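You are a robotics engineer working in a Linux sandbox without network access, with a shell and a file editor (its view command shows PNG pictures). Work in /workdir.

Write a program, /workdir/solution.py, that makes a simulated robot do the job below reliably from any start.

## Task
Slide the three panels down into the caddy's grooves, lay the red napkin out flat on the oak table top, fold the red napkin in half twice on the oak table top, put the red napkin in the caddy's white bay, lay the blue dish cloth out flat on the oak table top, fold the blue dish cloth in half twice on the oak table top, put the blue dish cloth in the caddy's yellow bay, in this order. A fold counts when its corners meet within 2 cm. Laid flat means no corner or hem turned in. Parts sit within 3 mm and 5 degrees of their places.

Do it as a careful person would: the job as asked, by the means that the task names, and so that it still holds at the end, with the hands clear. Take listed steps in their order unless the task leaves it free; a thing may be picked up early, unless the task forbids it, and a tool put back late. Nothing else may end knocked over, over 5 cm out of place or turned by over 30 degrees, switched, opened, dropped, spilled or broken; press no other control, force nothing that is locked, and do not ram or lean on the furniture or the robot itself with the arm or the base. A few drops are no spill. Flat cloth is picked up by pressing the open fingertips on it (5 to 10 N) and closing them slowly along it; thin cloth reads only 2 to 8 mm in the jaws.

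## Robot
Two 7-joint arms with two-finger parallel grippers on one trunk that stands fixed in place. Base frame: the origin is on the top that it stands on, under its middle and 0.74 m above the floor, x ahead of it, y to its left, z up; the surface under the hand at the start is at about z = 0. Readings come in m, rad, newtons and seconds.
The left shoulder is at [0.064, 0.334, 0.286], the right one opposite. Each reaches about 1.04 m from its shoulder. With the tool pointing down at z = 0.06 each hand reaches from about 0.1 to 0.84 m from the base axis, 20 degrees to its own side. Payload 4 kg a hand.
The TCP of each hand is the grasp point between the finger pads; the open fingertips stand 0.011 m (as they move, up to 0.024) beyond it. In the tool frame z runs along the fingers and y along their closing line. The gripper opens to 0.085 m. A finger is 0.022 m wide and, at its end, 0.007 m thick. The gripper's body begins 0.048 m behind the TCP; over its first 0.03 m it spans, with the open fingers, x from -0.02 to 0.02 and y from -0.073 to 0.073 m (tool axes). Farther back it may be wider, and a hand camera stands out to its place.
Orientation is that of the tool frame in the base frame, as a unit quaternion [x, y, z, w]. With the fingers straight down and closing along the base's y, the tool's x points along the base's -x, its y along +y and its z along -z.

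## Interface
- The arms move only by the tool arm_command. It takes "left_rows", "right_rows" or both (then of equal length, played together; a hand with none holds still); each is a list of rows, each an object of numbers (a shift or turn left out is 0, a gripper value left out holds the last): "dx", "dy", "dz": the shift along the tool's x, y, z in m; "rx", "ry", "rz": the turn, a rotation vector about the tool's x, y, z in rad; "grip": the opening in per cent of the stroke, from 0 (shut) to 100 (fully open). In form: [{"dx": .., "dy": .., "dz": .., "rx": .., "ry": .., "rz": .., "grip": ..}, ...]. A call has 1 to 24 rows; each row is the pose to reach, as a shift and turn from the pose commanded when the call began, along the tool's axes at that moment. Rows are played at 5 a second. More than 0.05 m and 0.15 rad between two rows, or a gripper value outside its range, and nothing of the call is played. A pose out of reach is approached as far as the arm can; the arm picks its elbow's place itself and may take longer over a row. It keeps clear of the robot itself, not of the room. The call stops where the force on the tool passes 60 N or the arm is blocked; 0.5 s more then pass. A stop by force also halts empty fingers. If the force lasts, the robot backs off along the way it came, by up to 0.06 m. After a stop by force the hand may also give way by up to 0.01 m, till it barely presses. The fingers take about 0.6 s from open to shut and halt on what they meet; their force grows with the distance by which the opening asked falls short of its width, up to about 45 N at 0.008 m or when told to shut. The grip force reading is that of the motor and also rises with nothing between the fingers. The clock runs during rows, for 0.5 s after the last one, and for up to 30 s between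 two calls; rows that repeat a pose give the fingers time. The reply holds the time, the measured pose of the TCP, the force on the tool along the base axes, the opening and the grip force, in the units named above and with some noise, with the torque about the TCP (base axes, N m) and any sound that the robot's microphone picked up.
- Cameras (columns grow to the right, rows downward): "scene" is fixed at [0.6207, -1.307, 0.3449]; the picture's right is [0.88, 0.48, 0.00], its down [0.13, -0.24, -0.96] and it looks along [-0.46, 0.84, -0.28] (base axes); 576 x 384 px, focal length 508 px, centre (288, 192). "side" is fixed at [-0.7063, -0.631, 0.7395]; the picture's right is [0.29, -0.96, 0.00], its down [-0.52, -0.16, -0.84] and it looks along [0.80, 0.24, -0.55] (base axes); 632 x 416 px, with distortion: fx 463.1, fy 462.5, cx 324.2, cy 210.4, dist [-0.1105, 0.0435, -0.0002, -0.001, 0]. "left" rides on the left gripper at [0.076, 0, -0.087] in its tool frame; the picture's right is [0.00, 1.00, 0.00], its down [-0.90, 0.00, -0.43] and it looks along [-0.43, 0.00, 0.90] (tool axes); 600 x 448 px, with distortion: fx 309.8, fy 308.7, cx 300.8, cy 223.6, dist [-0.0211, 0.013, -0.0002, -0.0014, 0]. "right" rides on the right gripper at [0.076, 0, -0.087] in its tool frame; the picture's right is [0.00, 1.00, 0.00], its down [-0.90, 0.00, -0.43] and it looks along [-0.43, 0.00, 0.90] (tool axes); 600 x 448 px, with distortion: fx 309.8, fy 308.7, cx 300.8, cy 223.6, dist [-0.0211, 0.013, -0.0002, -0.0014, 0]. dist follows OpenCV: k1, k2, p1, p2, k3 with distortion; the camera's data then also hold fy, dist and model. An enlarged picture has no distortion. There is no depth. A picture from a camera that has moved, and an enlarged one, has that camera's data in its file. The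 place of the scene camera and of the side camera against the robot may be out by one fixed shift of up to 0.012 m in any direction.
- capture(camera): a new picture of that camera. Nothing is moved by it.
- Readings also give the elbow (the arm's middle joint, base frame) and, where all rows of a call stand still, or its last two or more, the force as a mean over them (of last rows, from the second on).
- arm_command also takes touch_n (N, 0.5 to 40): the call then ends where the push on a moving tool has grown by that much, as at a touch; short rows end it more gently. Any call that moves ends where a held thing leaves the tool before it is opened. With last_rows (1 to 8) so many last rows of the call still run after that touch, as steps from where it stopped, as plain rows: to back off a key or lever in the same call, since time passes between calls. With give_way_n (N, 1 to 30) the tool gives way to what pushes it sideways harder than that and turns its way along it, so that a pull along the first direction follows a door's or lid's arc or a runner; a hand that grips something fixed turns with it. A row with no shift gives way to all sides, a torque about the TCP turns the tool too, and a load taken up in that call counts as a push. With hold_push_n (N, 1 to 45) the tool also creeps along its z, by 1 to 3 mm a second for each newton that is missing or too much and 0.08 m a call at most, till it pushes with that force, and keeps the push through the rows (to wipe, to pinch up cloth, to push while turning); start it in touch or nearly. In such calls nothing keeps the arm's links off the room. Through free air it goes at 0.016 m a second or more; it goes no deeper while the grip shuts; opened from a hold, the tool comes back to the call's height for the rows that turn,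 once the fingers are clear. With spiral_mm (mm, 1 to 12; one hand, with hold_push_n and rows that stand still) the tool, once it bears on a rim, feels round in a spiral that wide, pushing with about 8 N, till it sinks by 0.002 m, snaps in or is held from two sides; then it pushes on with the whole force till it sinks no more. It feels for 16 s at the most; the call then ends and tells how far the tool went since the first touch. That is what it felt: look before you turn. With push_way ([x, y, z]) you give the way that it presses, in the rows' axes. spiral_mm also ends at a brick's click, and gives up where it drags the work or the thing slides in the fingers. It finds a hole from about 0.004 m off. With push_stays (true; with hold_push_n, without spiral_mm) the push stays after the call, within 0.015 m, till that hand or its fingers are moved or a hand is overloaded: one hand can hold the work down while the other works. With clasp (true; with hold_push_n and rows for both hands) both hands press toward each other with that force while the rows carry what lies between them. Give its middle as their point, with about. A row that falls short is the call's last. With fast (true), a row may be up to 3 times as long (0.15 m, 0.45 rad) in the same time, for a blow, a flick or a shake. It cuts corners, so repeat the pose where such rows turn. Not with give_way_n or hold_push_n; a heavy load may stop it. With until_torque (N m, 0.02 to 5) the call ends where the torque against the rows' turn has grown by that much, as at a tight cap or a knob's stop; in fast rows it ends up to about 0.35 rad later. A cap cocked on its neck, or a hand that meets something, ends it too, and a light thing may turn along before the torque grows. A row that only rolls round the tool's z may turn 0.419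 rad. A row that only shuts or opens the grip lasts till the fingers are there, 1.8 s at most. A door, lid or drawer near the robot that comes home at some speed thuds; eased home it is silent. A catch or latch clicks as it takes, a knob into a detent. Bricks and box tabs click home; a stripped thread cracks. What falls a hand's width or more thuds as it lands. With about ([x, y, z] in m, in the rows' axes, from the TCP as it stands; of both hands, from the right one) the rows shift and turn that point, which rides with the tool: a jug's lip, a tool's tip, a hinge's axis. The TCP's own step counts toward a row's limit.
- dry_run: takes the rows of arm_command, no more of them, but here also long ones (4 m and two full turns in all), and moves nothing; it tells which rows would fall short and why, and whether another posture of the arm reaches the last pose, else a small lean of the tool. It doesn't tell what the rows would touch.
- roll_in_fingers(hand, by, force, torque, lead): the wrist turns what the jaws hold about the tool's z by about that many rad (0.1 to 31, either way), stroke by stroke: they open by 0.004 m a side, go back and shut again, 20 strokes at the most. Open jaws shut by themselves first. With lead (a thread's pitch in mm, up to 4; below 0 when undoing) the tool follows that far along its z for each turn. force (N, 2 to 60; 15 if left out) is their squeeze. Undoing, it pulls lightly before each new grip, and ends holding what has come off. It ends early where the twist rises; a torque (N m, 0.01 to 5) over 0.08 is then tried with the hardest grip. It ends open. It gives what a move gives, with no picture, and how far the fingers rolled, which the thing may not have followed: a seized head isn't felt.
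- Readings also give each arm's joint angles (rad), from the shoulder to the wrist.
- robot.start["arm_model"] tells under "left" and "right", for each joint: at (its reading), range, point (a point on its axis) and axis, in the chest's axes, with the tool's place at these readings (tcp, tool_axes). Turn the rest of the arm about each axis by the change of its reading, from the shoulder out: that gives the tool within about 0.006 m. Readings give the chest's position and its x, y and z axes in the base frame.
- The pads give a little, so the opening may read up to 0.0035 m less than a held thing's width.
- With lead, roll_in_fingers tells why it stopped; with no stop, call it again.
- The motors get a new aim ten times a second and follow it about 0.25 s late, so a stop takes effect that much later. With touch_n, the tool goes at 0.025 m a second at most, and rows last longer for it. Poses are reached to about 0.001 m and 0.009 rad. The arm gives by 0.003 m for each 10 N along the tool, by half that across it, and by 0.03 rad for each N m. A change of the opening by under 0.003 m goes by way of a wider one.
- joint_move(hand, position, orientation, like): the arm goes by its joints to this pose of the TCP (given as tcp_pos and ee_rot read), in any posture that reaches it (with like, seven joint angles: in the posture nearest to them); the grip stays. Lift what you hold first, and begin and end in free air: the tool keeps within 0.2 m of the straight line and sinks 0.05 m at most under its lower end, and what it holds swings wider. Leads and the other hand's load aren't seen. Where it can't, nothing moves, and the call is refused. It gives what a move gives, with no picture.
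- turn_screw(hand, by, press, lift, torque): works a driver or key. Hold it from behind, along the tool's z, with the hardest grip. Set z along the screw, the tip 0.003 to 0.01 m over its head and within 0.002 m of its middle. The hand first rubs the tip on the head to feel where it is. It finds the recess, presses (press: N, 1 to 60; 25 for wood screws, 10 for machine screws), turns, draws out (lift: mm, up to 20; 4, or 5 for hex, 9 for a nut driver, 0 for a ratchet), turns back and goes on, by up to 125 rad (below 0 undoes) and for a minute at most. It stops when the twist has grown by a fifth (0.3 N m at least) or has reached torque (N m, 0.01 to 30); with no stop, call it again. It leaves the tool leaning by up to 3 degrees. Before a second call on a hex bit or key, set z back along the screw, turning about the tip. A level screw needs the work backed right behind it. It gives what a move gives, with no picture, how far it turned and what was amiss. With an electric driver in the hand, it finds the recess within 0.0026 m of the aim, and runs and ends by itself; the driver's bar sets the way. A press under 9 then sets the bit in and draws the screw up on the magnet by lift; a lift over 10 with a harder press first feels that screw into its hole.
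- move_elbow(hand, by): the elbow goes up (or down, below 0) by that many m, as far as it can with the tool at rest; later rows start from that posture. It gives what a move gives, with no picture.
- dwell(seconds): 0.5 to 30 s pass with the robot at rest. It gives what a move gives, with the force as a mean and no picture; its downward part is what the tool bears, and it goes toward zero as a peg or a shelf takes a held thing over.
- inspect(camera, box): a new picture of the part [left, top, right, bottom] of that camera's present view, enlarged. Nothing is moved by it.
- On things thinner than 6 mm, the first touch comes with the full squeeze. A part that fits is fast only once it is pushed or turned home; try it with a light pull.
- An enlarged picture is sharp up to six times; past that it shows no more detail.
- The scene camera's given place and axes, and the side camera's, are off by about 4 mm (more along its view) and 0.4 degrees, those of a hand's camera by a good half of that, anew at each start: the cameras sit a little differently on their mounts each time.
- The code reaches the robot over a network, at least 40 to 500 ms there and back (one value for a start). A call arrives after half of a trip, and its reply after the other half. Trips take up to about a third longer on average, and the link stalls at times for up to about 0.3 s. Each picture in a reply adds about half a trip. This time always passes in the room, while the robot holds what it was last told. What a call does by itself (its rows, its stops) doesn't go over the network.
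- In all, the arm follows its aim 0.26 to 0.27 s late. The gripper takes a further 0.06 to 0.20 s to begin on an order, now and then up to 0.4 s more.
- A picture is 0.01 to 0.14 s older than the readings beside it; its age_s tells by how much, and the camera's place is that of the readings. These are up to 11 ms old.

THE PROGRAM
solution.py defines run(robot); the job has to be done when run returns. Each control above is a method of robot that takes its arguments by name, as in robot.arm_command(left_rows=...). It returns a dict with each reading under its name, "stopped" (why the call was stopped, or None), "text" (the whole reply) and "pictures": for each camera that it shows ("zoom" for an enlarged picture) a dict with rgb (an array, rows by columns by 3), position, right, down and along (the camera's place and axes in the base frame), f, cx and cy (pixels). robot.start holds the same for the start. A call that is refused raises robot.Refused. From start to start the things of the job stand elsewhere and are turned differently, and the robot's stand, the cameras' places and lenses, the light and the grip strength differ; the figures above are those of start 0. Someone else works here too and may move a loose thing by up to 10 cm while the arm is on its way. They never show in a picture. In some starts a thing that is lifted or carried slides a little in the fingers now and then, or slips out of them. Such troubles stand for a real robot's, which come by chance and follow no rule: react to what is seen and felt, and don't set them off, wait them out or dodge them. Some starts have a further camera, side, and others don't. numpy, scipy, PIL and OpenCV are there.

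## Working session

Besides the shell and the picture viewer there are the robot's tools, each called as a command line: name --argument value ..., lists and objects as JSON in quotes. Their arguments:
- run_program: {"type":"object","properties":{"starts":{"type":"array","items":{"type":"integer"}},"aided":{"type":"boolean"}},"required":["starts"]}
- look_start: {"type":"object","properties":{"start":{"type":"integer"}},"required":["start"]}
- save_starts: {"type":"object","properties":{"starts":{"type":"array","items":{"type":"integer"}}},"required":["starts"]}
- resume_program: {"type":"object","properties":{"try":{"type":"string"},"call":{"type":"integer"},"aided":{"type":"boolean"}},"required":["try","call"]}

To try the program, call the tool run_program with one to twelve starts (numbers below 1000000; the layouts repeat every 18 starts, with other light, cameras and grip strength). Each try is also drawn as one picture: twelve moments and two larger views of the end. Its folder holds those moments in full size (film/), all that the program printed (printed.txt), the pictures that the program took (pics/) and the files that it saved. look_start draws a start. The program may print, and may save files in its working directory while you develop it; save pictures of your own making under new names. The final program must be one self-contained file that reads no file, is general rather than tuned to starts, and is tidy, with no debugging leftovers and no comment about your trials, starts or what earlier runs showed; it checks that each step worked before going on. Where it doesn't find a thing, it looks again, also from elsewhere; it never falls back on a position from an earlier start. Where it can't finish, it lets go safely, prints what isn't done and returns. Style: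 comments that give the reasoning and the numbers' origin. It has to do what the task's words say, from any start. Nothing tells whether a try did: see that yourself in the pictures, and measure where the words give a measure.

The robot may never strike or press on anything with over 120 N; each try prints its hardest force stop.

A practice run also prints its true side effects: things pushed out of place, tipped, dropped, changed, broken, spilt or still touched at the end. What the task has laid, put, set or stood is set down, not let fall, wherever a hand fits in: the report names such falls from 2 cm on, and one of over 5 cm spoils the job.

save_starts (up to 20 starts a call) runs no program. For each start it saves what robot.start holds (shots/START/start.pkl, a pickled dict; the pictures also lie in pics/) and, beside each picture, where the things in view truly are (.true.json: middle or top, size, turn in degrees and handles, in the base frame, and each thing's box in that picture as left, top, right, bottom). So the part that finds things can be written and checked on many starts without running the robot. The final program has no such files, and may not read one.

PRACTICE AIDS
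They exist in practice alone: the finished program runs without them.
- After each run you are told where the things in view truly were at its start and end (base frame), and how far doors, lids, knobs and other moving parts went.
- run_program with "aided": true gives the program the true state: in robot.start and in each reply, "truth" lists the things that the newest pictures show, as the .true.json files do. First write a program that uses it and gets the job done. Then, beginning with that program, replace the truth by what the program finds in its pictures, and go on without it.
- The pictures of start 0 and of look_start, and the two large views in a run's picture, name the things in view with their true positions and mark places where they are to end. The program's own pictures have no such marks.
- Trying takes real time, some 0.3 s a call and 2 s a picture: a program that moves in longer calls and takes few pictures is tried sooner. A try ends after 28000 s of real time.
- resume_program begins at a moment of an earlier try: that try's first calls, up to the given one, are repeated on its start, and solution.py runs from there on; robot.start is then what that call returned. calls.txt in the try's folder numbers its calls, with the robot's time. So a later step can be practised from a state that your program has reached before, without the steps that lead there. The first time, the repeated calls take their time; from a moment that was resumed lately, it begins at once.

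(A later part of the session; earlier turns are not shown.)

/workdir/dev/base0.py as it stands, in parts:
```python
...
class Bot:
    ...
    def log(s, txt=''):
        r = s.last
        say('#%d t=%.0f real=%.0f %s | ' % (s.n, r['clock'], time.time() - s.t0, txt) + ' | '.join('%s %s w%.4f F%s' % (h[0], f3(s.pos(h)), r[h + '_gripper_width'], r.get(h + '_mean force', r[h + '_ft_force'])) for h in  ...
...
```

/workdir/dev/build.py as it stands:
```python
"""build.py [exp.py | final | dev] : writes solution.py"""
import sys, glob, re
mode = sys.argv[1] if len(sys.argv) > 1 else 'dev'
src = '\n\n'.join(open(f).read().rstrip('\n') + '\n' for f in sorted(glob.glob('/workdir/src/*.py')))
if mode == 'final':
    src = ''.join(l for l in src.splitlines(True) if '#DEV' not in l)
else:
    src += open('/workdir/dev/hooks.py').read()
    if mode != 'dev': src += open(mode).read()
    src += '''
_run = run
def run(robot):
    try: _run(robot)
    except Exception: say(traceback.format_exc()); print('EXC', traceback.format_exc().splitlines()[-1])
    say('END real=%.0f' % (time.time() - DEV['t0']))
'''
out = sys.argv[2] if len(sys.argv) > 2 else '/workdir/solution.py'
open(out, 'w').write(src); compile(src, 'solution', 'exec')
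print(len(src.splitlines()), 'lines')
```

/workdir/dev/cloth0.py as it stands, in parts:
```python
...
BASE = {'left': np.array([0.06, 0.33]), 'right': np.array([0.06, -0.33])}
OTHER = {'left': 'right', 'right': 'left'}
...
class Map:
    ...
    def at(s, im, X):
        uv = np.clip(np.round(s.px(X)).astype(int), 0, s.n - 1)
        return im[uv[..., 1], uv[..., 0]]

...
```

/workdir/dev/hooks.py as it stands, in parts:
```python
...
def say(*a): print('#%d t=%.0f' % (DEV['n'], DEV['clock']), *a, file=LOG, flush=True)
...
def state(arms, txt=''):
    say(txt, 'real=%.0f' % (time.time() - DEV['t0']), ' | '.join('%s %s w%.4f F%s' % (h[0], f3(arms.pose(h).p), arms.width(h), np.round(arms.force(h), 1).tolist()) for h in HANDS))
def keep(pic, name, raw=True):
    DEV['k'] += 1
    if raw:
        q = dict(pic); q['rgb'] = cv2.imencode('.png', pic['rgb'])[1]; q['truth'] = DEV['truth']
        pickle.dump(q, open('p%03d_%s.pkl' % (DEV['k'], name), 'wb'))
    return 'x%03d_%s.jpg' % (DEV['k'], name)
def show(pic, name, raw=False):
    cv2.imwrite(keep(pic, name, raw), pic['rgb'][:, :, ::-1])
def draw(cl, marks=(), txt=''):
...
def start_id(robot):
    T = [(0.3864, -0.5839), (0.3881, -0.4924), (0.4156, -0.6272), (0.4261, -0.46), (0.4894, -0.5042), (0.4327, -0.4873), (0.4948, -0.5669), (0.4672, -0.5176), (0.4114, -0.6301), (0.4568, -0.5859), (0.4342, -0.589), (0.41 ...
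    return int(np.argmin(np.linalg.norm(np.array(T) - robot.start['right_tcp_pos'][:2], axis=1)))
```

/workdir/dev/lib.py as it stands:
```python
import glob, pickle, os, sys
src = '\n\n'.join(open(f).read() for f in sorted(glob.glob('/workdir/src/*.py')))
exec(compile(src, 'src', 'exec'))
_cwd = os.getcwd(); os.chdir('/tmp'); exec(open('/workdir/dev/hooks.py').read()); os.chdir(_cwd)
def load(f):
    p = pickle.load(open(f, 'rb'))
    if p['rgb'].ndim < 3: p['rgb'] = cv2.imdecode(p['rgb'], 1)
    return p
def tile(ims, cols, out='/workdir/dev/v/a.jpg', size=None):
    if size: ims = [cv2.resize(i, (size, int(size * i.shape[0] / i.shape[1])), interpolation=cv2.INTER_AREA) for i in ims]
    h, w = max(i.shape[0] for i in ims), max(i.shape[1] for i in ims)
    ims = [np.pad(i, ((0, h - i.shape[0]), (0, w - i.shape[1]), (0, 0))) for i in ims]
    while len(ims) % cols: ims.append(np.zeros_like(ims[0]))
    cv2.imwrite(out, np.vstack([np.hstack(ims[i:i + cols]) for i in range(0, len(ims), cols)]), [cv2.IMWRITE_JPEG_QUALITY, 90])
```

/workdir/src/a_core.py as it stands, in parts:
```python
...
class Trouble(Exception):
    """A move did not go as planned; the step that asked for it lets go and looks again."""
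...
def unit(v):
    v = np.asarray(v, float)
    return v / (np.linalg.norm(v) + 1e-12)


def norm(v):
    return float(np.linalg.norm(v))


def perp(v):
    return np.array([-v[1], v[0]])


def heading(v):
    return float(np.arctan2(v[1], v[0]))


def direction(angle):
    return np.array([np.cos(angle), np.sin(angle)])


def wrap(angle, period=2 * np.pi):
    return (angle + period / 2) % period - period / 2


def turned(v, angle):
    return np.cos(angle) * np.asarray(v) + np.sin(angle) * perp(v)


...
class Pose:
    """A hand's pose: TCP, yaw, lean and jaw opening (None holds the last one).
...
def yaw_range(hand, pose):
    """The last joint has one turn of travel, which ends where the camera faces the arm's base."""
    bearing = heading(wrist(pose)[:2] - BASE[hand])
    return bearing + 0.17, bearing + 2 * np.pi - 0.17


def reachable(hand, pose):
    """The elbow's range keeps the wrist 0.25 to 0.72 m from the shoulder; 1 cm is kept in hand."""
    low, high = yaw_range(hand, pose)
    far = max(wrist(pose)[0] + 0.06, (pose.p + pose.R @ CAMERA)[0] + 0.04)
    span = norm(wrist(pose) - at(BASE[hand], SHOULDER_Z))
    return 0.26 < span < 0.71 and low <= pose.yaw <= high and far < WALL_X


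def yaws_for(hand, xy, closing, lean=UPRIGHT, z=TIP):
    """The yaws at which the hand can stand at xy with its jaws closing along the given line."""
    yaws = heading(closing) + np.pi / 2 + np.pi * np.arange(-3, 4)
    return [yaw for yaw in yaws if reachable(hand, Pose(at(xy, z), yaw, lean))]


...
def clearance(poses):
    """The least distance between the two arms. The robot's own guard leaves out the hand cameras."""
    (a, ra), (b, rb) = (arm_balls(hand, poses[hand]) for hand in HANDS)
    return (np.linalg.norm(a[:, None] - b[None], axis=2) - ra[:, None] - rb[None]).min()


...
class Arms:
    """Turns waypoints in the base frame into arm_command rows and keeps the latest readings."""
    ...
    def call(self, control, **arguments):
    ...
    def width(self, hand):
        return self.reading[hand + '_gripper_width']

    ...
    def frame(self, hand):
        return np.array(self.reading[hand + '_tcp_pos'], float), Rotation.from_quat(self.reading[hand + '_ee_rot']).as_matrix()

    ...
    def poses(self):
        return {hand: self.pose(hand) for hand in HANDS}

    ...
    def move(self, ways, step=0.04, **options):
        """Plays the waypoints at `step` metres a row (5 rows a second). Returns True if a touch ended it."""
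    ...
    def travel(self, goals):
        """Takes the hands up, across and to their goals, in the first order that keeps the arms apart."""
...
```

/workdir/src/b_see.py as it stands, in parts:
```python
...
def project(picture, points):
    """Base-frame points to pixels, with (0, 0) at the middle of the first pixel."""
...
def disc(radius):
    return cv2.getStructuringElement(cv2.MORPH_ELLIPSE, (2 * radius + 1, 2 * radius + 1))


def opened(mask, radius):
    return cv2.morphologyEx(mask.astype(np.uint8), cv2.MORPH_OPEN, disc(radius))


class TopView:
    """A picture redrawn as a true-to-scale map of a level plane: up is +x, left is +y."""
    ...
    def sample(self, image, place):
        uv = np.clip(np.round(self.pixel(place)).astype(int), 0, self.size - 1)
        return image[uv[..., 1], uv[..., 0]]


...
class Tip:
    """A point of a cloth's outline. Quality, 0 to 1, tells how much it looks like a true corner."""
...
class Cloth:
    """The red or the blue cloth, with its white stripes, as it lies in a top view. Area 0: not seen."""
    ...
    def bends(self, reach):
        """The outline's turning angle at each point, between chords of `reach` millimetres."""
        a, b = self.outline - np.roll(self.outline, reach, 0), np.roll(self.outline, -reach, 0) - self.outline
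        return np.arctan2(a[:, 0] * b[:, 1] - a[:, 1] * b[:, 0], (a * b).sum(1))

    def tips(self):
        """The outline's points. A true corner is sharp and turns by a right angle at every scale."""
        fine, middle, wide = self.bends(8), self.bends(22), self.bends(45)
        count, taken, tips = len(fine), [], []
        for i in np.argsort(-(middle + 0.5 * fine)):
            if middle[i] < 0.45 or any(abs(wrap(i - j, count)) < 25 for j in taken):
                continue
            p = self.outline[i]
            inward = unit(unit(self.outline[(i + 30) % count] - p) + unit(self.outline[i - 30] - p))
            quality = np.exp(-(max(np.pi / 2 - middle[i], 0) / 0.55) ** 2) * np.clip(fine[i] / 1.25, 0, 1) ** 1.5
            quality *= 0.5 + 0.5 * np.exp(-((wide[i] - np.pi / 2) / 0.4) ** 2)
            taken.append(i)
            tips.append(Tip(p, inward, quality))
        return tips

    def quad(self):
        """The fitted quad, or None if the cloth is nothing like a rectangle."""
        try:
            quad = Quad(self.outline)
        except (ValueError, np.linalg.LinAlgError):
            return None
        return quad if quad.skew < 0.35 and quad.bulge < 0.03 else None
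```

View /workdir/dev/v/a.jpg

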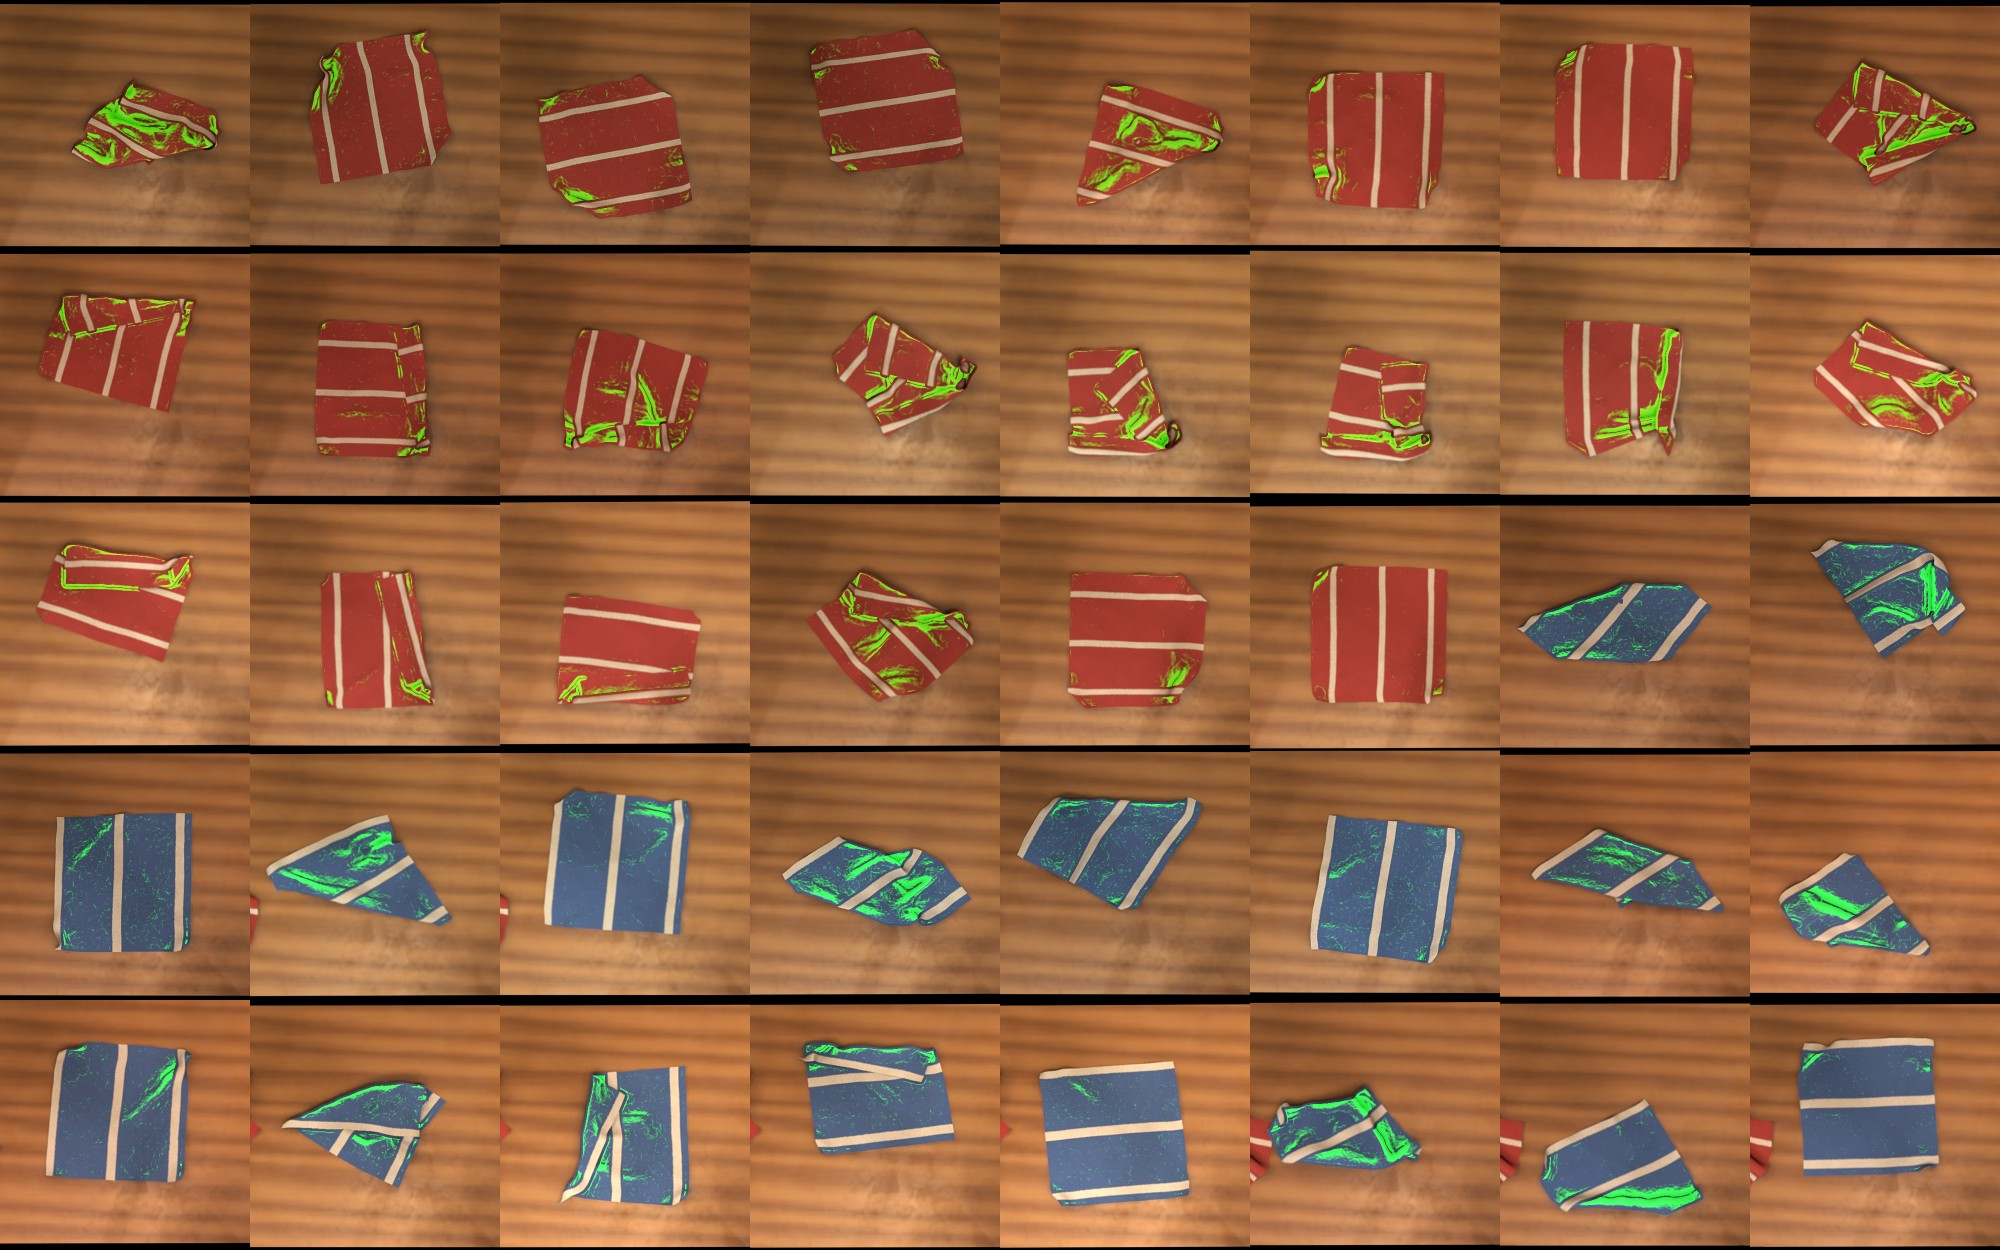

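```bash
cd /workdir; python3 - <<'E'
s=open('src/b_see.py').read()
old=s[s.index("    def tips(self):"):s.index("    def quad(self):")]
new='''    def creases(self):
        """0 to 1 for each pixel: the shading that a flap's edge, a pleat or a bunch leaves on the dye."""
        shade = np.log(cv2.GaussianBlur(self.view.rgb.max(2).astype(np.float32), (0, 0), 1.5) + 8)
        slope = np.hypot(cv2.Sobel(shade, cv2.CV_32F, 1, 0), cv2.Sobel(shade, cv2.CV_32F, 0, 1)) / 8
        plain = (self.depth > 0.005) & (cv2.dilate(self.white.astype(np.uint8), disc(5)) == 0)
        return np.clip((slope - 0.006) / 0.01, 0, 1) * plain

    def tips(self):
        """The outline's points. A true corner is a smooth right angle with the stripes along one side."""
        middle, wide = self.bends(22), self.bends(45)
        creases = self.view.sample(self.creases(), self.points)
        stripes = cv2.GaussianBlur(self.white.astype(np.float32), (0, 0), 3)
        slope = cv2.Sobel(stripes, cv2.CV_32F, 0, 1) + 1j * cv2.Sobel(stripes, cv2.CV_32F, 1, 0)
        slope = self.view.sample(slope * (self.depth > 0.008), self.points)
        count, taken, tips = len(wide), [], []
        for i in np.argsort(-(middle + wide)):
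            if middle[i] + wide[i] < 1.2 or any(abs(wrap(i - j, count)) < 45 for j in taken):
                continue
            p = self.outline[i]
            inward = unit(unit(self.outline[(i + 40) % count] - p) + unit(self.outline[i - 40] - p))
            distance = np.linalg.norm(self.points - p, axis=1)
            close = slope[distance < 0.11]
            # Fourth powers make both sides of a right angle alike: 1 if the stripes run along one of them.
            aligned = -np.real((close ** 4).sum() * np.exp(-4j * heading(inward))) / ((np.abs(close) ** 4).sum() + 1e-6)
            quality = np.exp(-((wide[i] - 1.5) / 0.6) ** 2 - creases[distance < 0.07].mean() / 0.15)
            taken.append(i)
            tips.append(Tip(p, inward, quality * (0.7 + 0.3 * aligned)))
        return tips

'''
open('src/b_see.py','w').write(s.replace(old,new))
E
cat > src/d_cloth.py <<'E'
# ---------------------------------------------------------------------------------------------
# Cloth
# ---------------------------------------------------------------------------------------------

WORK = np.array([0.40, 0.0])     # the middle of the free oak that both hands reach
CLOTH = 0.275                    # a cloth's side
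X, Y = np.array([1.0, 0.0]), np.array([0.0, 1.0])


def fingertips(xy, height, yaw, lean=UPRIGHT, gap=None):
    """The pose that puts the half-shut fingertips over xy, that high above the table."""
    pose = Pose(at(xy, height), yaw, lean, gap)
    return pose.but(p=pose.p - TIP * pose.R[:, 2])


def look_down(arms, hand, xy, height, yaw):
    """A picture from straight above xy. The upper part of the frame looks that way at 0.2 rad of lean."""
    pose = Pose(at(xy, height), yaw, 0.2 * direction(yaw), STROKE)
    pose = pose.but(p=pose.p - pose.R @ CAMERA)
    arms.travel({hand: pose, OTHER[hand]: PARKED[OTHER[hand]]})
    arms.move({hand: pose})      # one row at rest, so that picture and readings agree
    return arms.picture(hand, [122, 0, 478, 266])


class ClothJob:
    """Lays one cloth flat, folds it twice and puts it away."""

    def __init__(self, arms, colour):
        self.arms, self.colour = arms, colour
        self.let_go_at = []
        self.dice = np.random.default_rng(0)

    def look(self, xy=WORK, name=''):
        far = abs(xy[1]) > 0.5
        hand = 'left' if xy[1] > 0.15 else 'right'
        picture = look_down(self.arms, hand, xy, 0.5 if far else 0.6, np.pi / 2 if far else np.pi)
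        cloth = Cloth(TopView(picture, xy, 0.27), self.colour)
        cloth.name = keep(picture, name); draw(cloth)  #DEV
        return cloth

    def touch_down(self, poses):
        """From free air down to the table, gently for the last centimetre."""
        self.arms.move({h: [p.but(rise=0.025), p.but(rise=0.011)] for h, p in poses.items()})
        self.arms.move({h: p.but(rise=-0.012) for h, p in poses.items()}, step=0.004, touch_n=3)

    def pinch(self, poses, press=7):
        """Presses the open fingertips on the cloth and shuts them slowly. Returns the hands that hold."""
        self.touch_down(poses)
        rows = {h + '_rows': [{'grip': 100 * p.gap / STROKE * f} for f in (1, 1, 0.8, 0.6, 0.4, 0.2, 0)]
                for h, p in poses.items()}
        self.arms.call('arm_command', **rows, hold_push_n=press)
        state(self.arms, 'pinched')  #DEV
        return [h for h in poses if self.arms.width(h) > EMPTY]

    def reach_and_pinch(self, poses, press=7):
        goals = {h: p.but(z=CRUISE) for h, p in poses.items()}
        if len(goals) == 1:
            other = OTHER[next(iter(goals))]
            goals[other] = PARKED[other].but(shift=(0, 0.1 * SIDE[other]) if other == 'left' else (0, -0.1))
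        self.arms.travel(goals)
        return self.pinch(poses, press)

    def let_go(self, hands, gap=0.05):
        now = {h: self.arms.pose(h) for h in hands}
        self.arms.move({h: [p.but(gap=gap * f) for f in (0.33, 0.67, 1, 1)] + [p.but(z=max(p.p[2], CRUISE), gap=gap)]
                        for h, p in now.items()})

    def drag_out(self, cloth):
        """Lifts the cloth by its best corner and trails it across the work place, which shakes out the heap."""
        hand = 'left' if cloth.centre[1] > WORK[1] else 'right'
        options = []
        for tip in cloth.tips():
            spot = tip.p + 0.021 * tip.inward
            score = tip.quality + 8 * cloth.view.sample(cloth.depth, tip.p + 0.06 * tip.inward) + 0.1 * self.dice.random()
            options += [(score - 0.01 * abs(yaw - np.pi), spot, yaw, tip) for yaw in yaws_for(hand, spot, tip.inward)]
        if not options:
            raise Trouble('no corner within reach')
        _, spot, yaw, tip = max(options, key=lambda option: option[0])
        draw(cloth, [(spot, tip.inward, 0.05)])  #DEV
        if not self.reach_and_pinch({hand: fingertips(spot, 0, yaw, gap=0.05)}):
            raise Trouble('the pinch missed')
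        side = SIDE[hand]
        easy = np.clip(yaw, 0.4 * np.pi, 1.6 * np.pi)
        way = [Pose(at(spot, 0.1), yaw)]
        if cloth.centre[1] < -0.45:      # the whole diagonal, 0.39 m, must hang clear of the caddy
            way += [Pose([0.36, min(spot[1] + 0.08, -0.66), 0.33], easy), Pose([0.33, -0.64, 0.5], easy),
                    Pose([0.37, -0.22, 0.5], easy)]
        else:
            way += [Pose(at(WORK + side * 0.22 * Y, 0.45), easy)]
        self.arms.move({hand: way})
        self.arms.move({hand: [Pose(at(WORK + side * 0.2 * Y, 0.4), easy), Pose(at(WORK - side * 0.18 * Y, 0.032), easy)]}, step=0.035)
        self.let_go_at = [self.arms.pose(hand).p[:2]]
        self.let_go([hand])

    def corner_pairs(self, cloth, noise):
        """Pairs of tips, best first: a hem's length apart, with all the cloth to one side of them."""
        tips, pairs = cloth.tips(), []
        for tip in tips:
            # What the fingers just held is often still bunched; what hung free has opened.
            held = any(norm(tip.p - p) < 0.06 for p in self.let_go_at)
            tip.score = 0.5 * tip.quality - 0.15 * held + noise * self.dice.random()
        for i, a in enumerate(tips):
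            for b in tips[:i]:
                length = norm(a.p - b.p) / CLOTH
                aside = (cloth.points - a.p) @ perp(unit(a.p - b.p))
                astride = min((aside > 0.01).mean(), (aside < -0.01).mean())
                if 0.5 < length < 1.3:
                    pairs.append((min(length, 0.95) - 4 * max(0, length - 1.04) - 2.5 * astride + a.score + b.score, a, b))
        return [pair[1:] for pair in sorted(pairs, key=lambda pair: -pair[0])]

    @staticmethod
    def lifting_rows(grips, way):
        """Up from two pinches to where the cloth hangs free, turning the line between the hands to y."""
        middle, half = (grips['left'].p + grips['right'].p)[:2] / 2, (grips['left'].p - grips['right'].p)[:2] / 2
        turn = wrap(np.pi / 2 - heading(half))
        start, count = WORK - way * 0.18 * X, int(max(9, abs(turn) / 0.1 + 4))
        ways = {}
        for hand, grip in grips.items():
            ranges = np.array([yaw_range(hand, Pose(at(WORK + (x, 0.12 * SIDE[hand]), 0), 0)) for x in (-0.18, 0.18)])
            yaw = np.clip(grip.yaw + turn, ranges[:, 0].max(), ranges[:, 1].min())
            ways[hand] = []
            for i in range(1, count + 1):
                done = max(0, (i - 3) / (count - 3))
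                xy = middle + (start - middle) * i / count + SIDE[hand] * 0.96 * turned(half, turn * done)
                ways[hand].append(Pose(at(xy, TIP + 0.32 * min(1, i / 8)), grip.yaw + (yaw - grip.yaw) * done))
        twist = sum(abs(ways[hand][-1].yaw - grips[hand].yaw - turn) for hand in HANDS)
        return ways, abs(turn), twist

    def plan_lift(self, cloth, a, b):
        """The cheapest way to take two tips in two hands, or None."""
        plans = []
        body = np.sign((cloth.centre - a.p) @ perp(a.p - b.p))
        for tips, way in (((a, b), body), ((b, a), -body)):
            spots = [tip.p + 0.021 * tip.inward for tip in tips]
            for left in yaws_for('left', spots[0], tips[0].inward):
                for right in yaws_for('right', spots[1], tips[1].inward):
                    grips = {'left': fingertips(spots[0], 0, left, gap=0.05), 'right': fingertips(spots[1], 0, right, gap=0.05)}
                    ways, turn, twist = self.lifting_rows(grips, way)
                    if turn > 2.1:
                        continue
                    stages = [grips, {h: grips[h].but(z=CRUISE) for h in HANDS}] + [{h: ways[h][i] for h in HANDS} for i in (3, 6, -1)]
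                    room = min(map(clearance, stages))
                    if room > 0.015:
                        plans.append((0.5 * turn + 2 * twist + 20 * max(0, 0.05 - room), grips, ways, way))
        return min(plans, key=lambda plan: plan[0], default=None)

    def spread(self, cloth, noise=0.0):
        """Lifts the cloth by two corners, draws the hem taut and lays it down trailing. False if no pair will do."""
        plan = next(filter(None, (self.plan_lift(cloth, a, b) for a, b in self.corner_pairs(cloth, noise)[:4])), None)
        if plan is None:
            return False
        _, grips, ways, way = plan
        draw(cloth, [(g.p[:2], perp(direction(g.yaw)), 0.05) for g in grips.values()])  #DEV
        if len(self.reach_and_pinch(grips)) < 2:
            raise Trouble('a pinch missed')
        self.arms.move(ways, step=0.048)
        self.arms.move({h: ways[h][-1].but(xy=(ways[h][-1].p[0], WORK[1] + SIDE[h] * 0.19)) for h in HANDS}, step=0.004, touch_n=2)
        state(self.arms, 'taut')  #DEV
        now = self.arms.poses()
        half = (now['left'].p[1] - now['right'].p[1]) / 2 - 0.003
        path = ((-0.18, 0.31), (0.11, 0.035), (0.13, 0.03))      # 45 degrees down, so the cloth rolls out without slack
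        self.arms.move({h: [now[h].but(xy=WORK + (way * x, SIDE[h] * half), z=z) for x, z in path] for h in HANDS}, step=0.03)
        self.let_go_at = [self.arms.pose(h).p[:2] for h in HANDS]
        self.let_go(HANDS)
        return True

    def plan_fold(self, quad, way, target):
        """Both hands on the fold line, and their path. Returns (clearance, grips, lift, lay-down) or None."""
        u, length, breadth = quad.axis(way)
        half = breadth / 2 - 0.022
        plans = []
        for flip in (1, -1):
            grips, lifts, lays = {}, {}, {}
            for hand in HANDS:
                out, level = flip * SIDE[hand] * perp(u), flip * SIDE[hand] * perp(way)
                splay = 0.13 if half < 0.08 else 0.0       # close together, the wrists must lean apart
                spot = quad.centre + half * out
                yaws = [y for y in yaws_for(hand, spot, u, splay * out) if direction(y) @ out < 0]      # cameras outward
                if not yaws:
                    break
                yaw = yaws[0] + wrap(heading(way) - heading(u))
                grips[hand] = fingertips(spot, 0, yaws[0], splay * out, 0.05)
                start, top = target - 0.13 * way + half * level, length / 2 + 0.025
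                lifts[hand] = [fingertips(spot, top, yaws[0], splay * out), fingertips(start, top, yaw, splay * level)]
                lays[hand] = [fingertips(start + x * way, z, yaw, splay * level + lean * way)
                              for x, z, lean in ((0.01, top - 0.03, 0), (0.14, 0.019, 0.5), (0.17, 0.013, 0.5))]
            else:
                stages = [grips] + [{h: (lifts[h] + lays[h])[i] for h in HANDS} for i in range(5)]
                if all(reachable(h, stage[h]) for stage in stages for h in HANDS):
                    plans.append((min(map(clearance, stages)), grips, lifts, lays))
        return max((plan for plan in plans if plan[0] > 0.012), key=lambda plan: plan[0], default=None)

    def fold(self, cloth, way, target):
        """Lifts the cloth by its fold line, so that the halves hang even, and lays it down trailing."""
        plan = self.plan_fold(cloth.quad(), way, target)
        if plan is None:
            raise Trouble('the fold line is out of reach')
        room, grips, lifts, lays = plan
        draw(cloth, [(g.p[:2], perp(direction(g.yaw)), 0.05) for g in grips.values()], 'room %.3f' % room)  #DEV
        if len(self.reach_and_pinch(grips, 8)) < 2:
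            raise Trouble('a pinch missed')
        self.arms.move(lifts, step=0.03)
        peek(self.arms, (self.arms.pose('left').p + self.arms.pose('right').p) / 2 - [0, 0, 0.09], 0.16, 'zhang')  #DEV
        self.arms.move(lays, step=0.02)
        # Opened a little, the rear finger tips the pinched ridge forward on its way out.
        self.arms.move({h: [lays[h][-1].but(gap=0.013), lays[h][-1].but(gap=0.021), lays[h][-1].but(shift=0.035 * way, rise=0.03),
                            lays[h][-1].but(shift=0.035 * way, z=CRUISE, lean=lifts[h][-1].lean)] for h in HANDS}, step=0.02)
E
cat >> dev/hooks.py <<'E'
def peek(arms, P3, half, name, cam='scene'):
    pic = arms.robot.start['pictures'].get(cam)
    if cam in HANDS:
        p, R = arms.frame(cam)
        pic = dict(position=p + R @ CAMERA, right=R @ [0, 1, 0], down=R @ [-0.903, 0, -0.43], along=R @ [-0.43, 0, 0.903], f=309.8, cx=300.8, cy=223.6, rgb=np.zeros((448, 600)))
    u, v = project(pic, P3); r = pic['f'] * half / norm(np.asarray(P3) - pic['position']); H, Wd = pic['rgb'].shape[:2]
    box = [np.clip(u - r, 0, Wd - 20), np.clip(v - 0.75 * r, 0, H - 20), np.clip(u + r, 20, Wd), np.clip(v + 0.75 * r, 20, H)]
    z = arms.picture(cam, box)
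    if cam in HANDS: z = dict(rgb=z['rgb'][::-1, ::-1])
    show(z, name)
E
cat > dev/exp6.py <<'E'

def corner_hand(spot, closing, leans=(UPRIGHT,)):
    opts = [(norm(spot - BASE[h]) + 0.02 * abs(y - np.pi), h, y) for h in HANDS for y in yaws_for(h, spot, closing) if all(reachable(h, fingertips(spot, 0.03, y, l)) for l in leans)]
    return min(opts)[1:] if opts else (None, None)

def press_open(job, h, out, w, extra):
    a = job.arms; q = a.pose(h)
    a.move({h: q.but(z=0.012)}, step=0.004, touch_n=2)
    q = a.pose(h)
    way = [q] + [q.but(shift=out * w / 2 * i / 5, gap=w * i / 5) for i in range(1, 6)] + [q.but(shift=out * (w / 2 + extra), gap=w)]
    a.move({h: way}, step=0.01, hold_push_n=4)
    a.move({h: a.pose(h).but(z=CRUISE)})

def fix(job, cl, q, i, how):
    a = job.arms; T, d, k = q.corners[i], q.inward[i], q.missing[i]
    s0 = max(0.045, 2 * k + 0.008); w = 0.04; spot = T + (s0 + w / 2) * d; closing = d; H = s0
    if how == 'beak': spot = T + (s0 + 0.015) * d; closing = perp(d); w = 0.05
    if how == 'edge':
        e = unit(q.edges[i]); spot = T + (1.414 * k + 0.04) * e + 0.018 * perp(e); closing = e; d = e; H = 0.055
    h, y = corner_hand(spot, closing, (UPRIGHT, 0.6 * d) if how == 'lean' else (UPRIGHT,))
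    if h is None: say('unreachable'); return
    draw(cl, [(spot, closing, w)], how); o = OTHER[h]
    if how == 'two':
        far = T + 0.29 * d
        opts = [(clearance({h: fingertips(spot + 0.06 * d, 0.0, y), o: fingertips(far + 0.06 * d, 0, yy)}), yy) for yy in np.arange(0, 6.3, 0.4) if reachable(o, fingertips(far, 0, yy)) and reachable(o, fingertips(far + 0.09 * d, 0, yy))]
        if not opts or max(opts)[0] < 0.02: how = 'trail'; draw(cl, [(spot, closing, w)], how)
    if how == 'two':
        yy = max(opts)[1]; B = fingertips(far, 0, yy, gap=0.01)
        a.travel({h: fingertips(spot, 0.15, y, gap=w), o: B.but(z=CRUISE)})
        job.pinch({h: fingertips(spot, 0, y, gap=w)})
    else: job.reach_and_pinch({h: fingertips(spot, 0, y, gap=w)})
    F = lambda s, z, lean=0: fingertips(spot + s * d, z, y, lean * d)
    up = {'hop': F(0, H), 'trail': F(-0.015, H), 'edge': F(-0.015, H), 'two': F(0, H), 'lean': F(0, 0.8 * H, 0.6), 'beak': F(0, 0.035)}[how]
    a.move({h: [up, up, up]}, step=0.02)
    peek(a, a.pose(h).p - [0, 0, 0.04], 0.075, 'z' + how, h); peek(a, a.pose(h).p - [0, 0, 0.04], 0.08, 'zz' + how)
    if how in ('hop', 'beak'): a.move({h: F(0, 0.006)}, step=0.015); press_open(job, h, -d if how == 'hop' else 0 * d, w, 0.02)
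    if how in ('trail', 'edge'): a.move({h: [F(0, 0.7 * H), F(0.7 * H, 0.008)]}, step=0.015); press_open(job, h, -d, w, 0.7 * H + 0.015)
    if how == 'lean': a.move({h: [F(0.01, 0.012, 0.6), F(0.015, 0.006)]}, step=0.015); press_open(job, h, -d, w, 0.03)
    if how == 'two':
        job.touch_down({o: B}); B = a.pose(o).but(rise=-0.0008)
        a.move({h: [F(0.015, 0.75 * H), F(0.015 + 0.75 * H, 0.008), F(0.025 + 0.75 * H, 0.008).but(gap=0.02), F(0.025 + 0.75 * H, 0.01).but(gap=0.04), F(0.025 + 0.75 * H, 0.05)],
                o: [B.but(shift=s * d) for s in (0.0, 0.0 + 0.1 * H, 0.02 + 0.1 * H, 0.05 + 0.1 * H, 0.06 + 0.1 * H)] if False else [B.but(shift=s * d) for s in (0.015, 0.015 + 0.75 * H + 0.02, 0.055 + 0.75 * H, 0.075 + 0.75 * H, 0.09 + 0.75 * H)]}, step=0.012)
        state(a, 'two'); a.move({x: a.pose(x).but(z=CRUISE) for x in HANDS})
    return how

def tuck(job, cl, q, i):
    T, d = q.corners[i], q.inward[i]; spot = T + 0.021 * d
    h, y = corner_hand(spot, d)
    if h is None: return
    job.reach_and_pinch({h: fingertips(spot, 0, y, gap=0.05)})
    job.arms.move({h: [fingertips(spot + 0.03 * d, 0.05, y), fingertips(spot - 0.005 * d, 0.005, y)] + [fingertips(spot - (0.005 + 0.004 * j) * d, 0.004, y, gap=0.0085 * j) for j in range(1, 6)] + [fingertips(spot - 0.025 * d, 0.14, y)]}, step=0.02)

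def recentre(job, cl, q):
    v = WORK - q.centre; d = unit(v); u, l, b = q.axis(d)
    spot = q.centre + 0.1 * d
    h, y = corner_hand(spot, perp(d))
    job.arms.travel({h: fingertips(spot, 0.15, y, gap=0.07), OTHER[h]: PARKED[OTHER[h]]}); job.touch_down({h: fingertips(spot, 0, y, gap=0.07)})
    p = job.arms.pose(h); job.arms.move({h: [p, p.but(shift=v)]}, step=0.012, hold_push_n=4); job.arms.move({h: job.arms.pose(h).but(z=CRUISE)})

def transfer(job, cl, how, u1, u2):
    a = job.arms; q = cl.quad(); u2, l2, l1 = q.axis(u2); u1 = q.axis(u1)[0]; c = q.centre; h = 'right'
    dg = unit(u1 + u2)
    spot, closing, w, way, hang = {'T1': (c + (l2 / 2 - 0.02) * u2, u2, 0.05, u2, 0.12), 'T2': (c + (l2 / 2 - 0.032) * u2, u2, 0.045, u2, 0.11),
        'T3': (c + (l2 / 2 - 0.016) * u2, u1, 0.045, u2, 0.135), 'T4': (c + l2 / 2 * u2 + l1 / 2 * u1 - 0.025 * dg, dg, 0.05, dg, 0.17), 'T5': (c, u2, 0.05, None, 0.07), 'T6': (c, dg, 0.05, None, 0.09)}[how]
    y = min(yaws_for(h, spot, closing), key=lambda y: abs(y - np.pi)); draw(cl, [(spot, closing, w)], how)
    job.reach_and_pinch({h: fingertips(spot, 0, y, gap=w)}, 9)
    F = lambda xy, z, lean=UPRIGHT: fingertips(xy, z, y, lean)
    end = WORK + (spot - c)
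    if way is None:
        a.move({h: [F(spot, 0.16), F(end + 0.1 * Y, 0.16), F(end, 0.16)]}, step=0.03); peek(a, a.pose(h).p - [0, 0, 0.07], 0.13, 'z' + how)
        a.move({h: F(end, 0.012)}, step=0.015); press_open(job, h, 0 * X, w, 0)
    else:
        s = end - hang * way
        a.move({h: [F(spot, hang + 0.08), F(s + 0.1 * Y, hang + 0.08), F(s, hang + 0.08)]}, step=0.03); peek(a, a.pose(h).p - [0, 0, 0.09], 0.13, 'z' + how)
        lean = 0.4 * way if how != 'T3' else UPRIGHT
        L = F(end, 0.016, lean)
        a.move({h: [F(s, hang + 0.005), F(end - 0.015 * way, 0.02, lean), L]}, step=0.02)
        if how == 'T3': press_open(job, h, 0 * X, w, 0)
        else: a.move({h: [L.but(gap=0.015), L.but(gap=0.028), L.but(gap=0.028), L.but(shift=0.012 * way, rise=0.04), L.but(z=CRUISE, lean=UPRIGHT)]}, step=0.02)

def safely(job, f, *args):
    try: return f(*args)
    except Trouble as t:
        say('TROUBLE', t)
        a = job.arms; held = [h for h in HANDS if a.width(h) < 0.02]
        if held:
            a.move({h: a.pose(h).but(z=min(a.pose(h).p[2], 0.05)) for h in held}); job.let_go(held)

def run(robot):
    a = Arms(robot); k = start_id(robot); colour = 'red' if k % 2 == 0 else 'blue'; job = ClothJob(a, colour)
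    for i in range(3):
        cl = job.look(np.array([0.37, 0.25] if colour == 'red' else [0.35, -0.8]), 'first')
        safely(job, job.drag_out, cl)
        if job.let_go_at: break
    for i in range(8):
        cl = job.look(WORK, 'it%d' % i); q = cl.quad()
        if q is not None and q.sides.min() > 0.25 and cl.area > 0.066 and q.missing.max() < 0.038: break
        if safely(job, job.spread, cl, 0.03 * i) is False: safely(job, job.drag_out, cl)
    else: return
    V = ['hop', 'trail', 'two', 'lean', 'beak', 'edge']; n = k; soft = None; fixes = 0
    for j in range(12):
        if q is None or q.sides.min() < 0.24: say('lost'); return
        if norm(q.centre - WORK) > 0.06: safely(job, recentre, job, cl, q); cl = job.look(WORK, 'g_re'); q = cl.quad(); continue
        i = int(np.argmax(q.missing)); before = q.missing[i]; T = q.corners[i]
        if before > 0.0125 and fixes < 7:
            how = safely(job, fix, job, cl, q, i, V[n % 6]); n += 1; fixes += 1; soft = q.inward[i]
        elif fixes < 4:
            i = int(np.argmax(q.inward @ soft)) if soft is not None else int(np.argmin(q.missing)); before = q.missing[i]
            safely(job, tuck, job, cl, q, i); how = 'tuck'
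        else: break
        d = q.inward[i]; cl = job.look(WORK, 'g_%s' % how); q = cl.quad()
        say('RESULT', how, 'before %.0f' % (before * 1000), 'after', None if q is None else '%.0f' % (1000 * q.missing[np.argmax(q.inward @ d)]), 'area %.0f' % (cl.area * 1e4))
    if q is None: return
    safely(job, job.fold, cl, -Y, WORK); cl = job.look(WORK, 'fold1')
    safely(job, job.fold, cl, X, WORK); cl = job.look(WORK, 'fold2')
    TV = ['T1', 'T5', 'T4', 'T2', 'T3', 'T6']
    for j in range(3):
        if cl.quad() is None or cl.area < 0.015: break
        how = TV[(k // 2 + j * (1 + k % 2)) % 6]
        safely(job, transfer, job, cl, how, -Y, X); cl = job.look(WORK, 'f' + how)
E
python3 dev/build.py dev/exp6.py; cd dev; cat > t5.py <<'E'
from lib import *
ims=[]
for s in (0,2,4,6,8,10,1,3,5,7,9,15):
    fs=sorted(glob.glob(f'/workdir/runs/007_start{s}/p*it*.pkl'))
    for f in fs[:4]:
        pic=load(f); cl=Cloth(TopView(pic,[0.39,-0.07*(s%2)],0.25),'red' if s%2==0 else 'blue'); cl.name='/tmp/a.jpg'
        job=ClothJob(None,'x'); t=time.time()
        plan = next(filter(None, (job.plan_lift(cl, a, b) for a, b in job.corner_pairs(cl, 0)[:4])), None)
        draw(cl,[(g.p[:2], perp(direction(g.yaw)), 0.05) for g in plan[1].values()] if plan else [], 'w%d c%.1f'%(plan[3],plan[0]) if plan else 'none')
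        ims.append(cv2.imread('/tmp/a.jpg'))
        q=cl.quad()
        if q is not None and cl.area>0.072: print(s,[ (p and round(p[0],3)) for p in [job.plan_fold(q,w,WORK) for w in (X,-Y,Y,-X)]], round(time.time()-t,2))
print(len(ims)); tile(ims[:40],8,size=250)
class Q:
    centre=WORK
    def axis(s,w): return w,0.275,0.138
print([ (p and round(p[0],3)) for p in [job.plan_fold(Q(),w,WORK) for w in (X,-Y,Y,-X)]])
E
python3 t5.py
```

```text
819 lines
10 [np.float64(0.106), np.float64(0.05), np.float64(0.048), None] 0.24
1 [np.float64(0.109), np.float64(0.042), np.float64(0.058), None] 0.27
3 [np.float64(0.112), np.float64(0.042), np.float64(0.033), None] 0.25
5 [np.float64(0.112), np.float64(0.054), np.float64(0.048), None] 0.26
7 [np.float64(0.109), np.float64(0.04), np.float64(0.038), None] 0.34
9 [np.float64(0.114), np.float64(0.038), np.float64(0.058), None] 0.27
15 [np.float64(0.108), np.float64(0.029), np.float64(0.047), None] 0.28
40
[np.float64(0.035), np.float64(0.019), np.float64(0.019), np.float64(0.035)]
```

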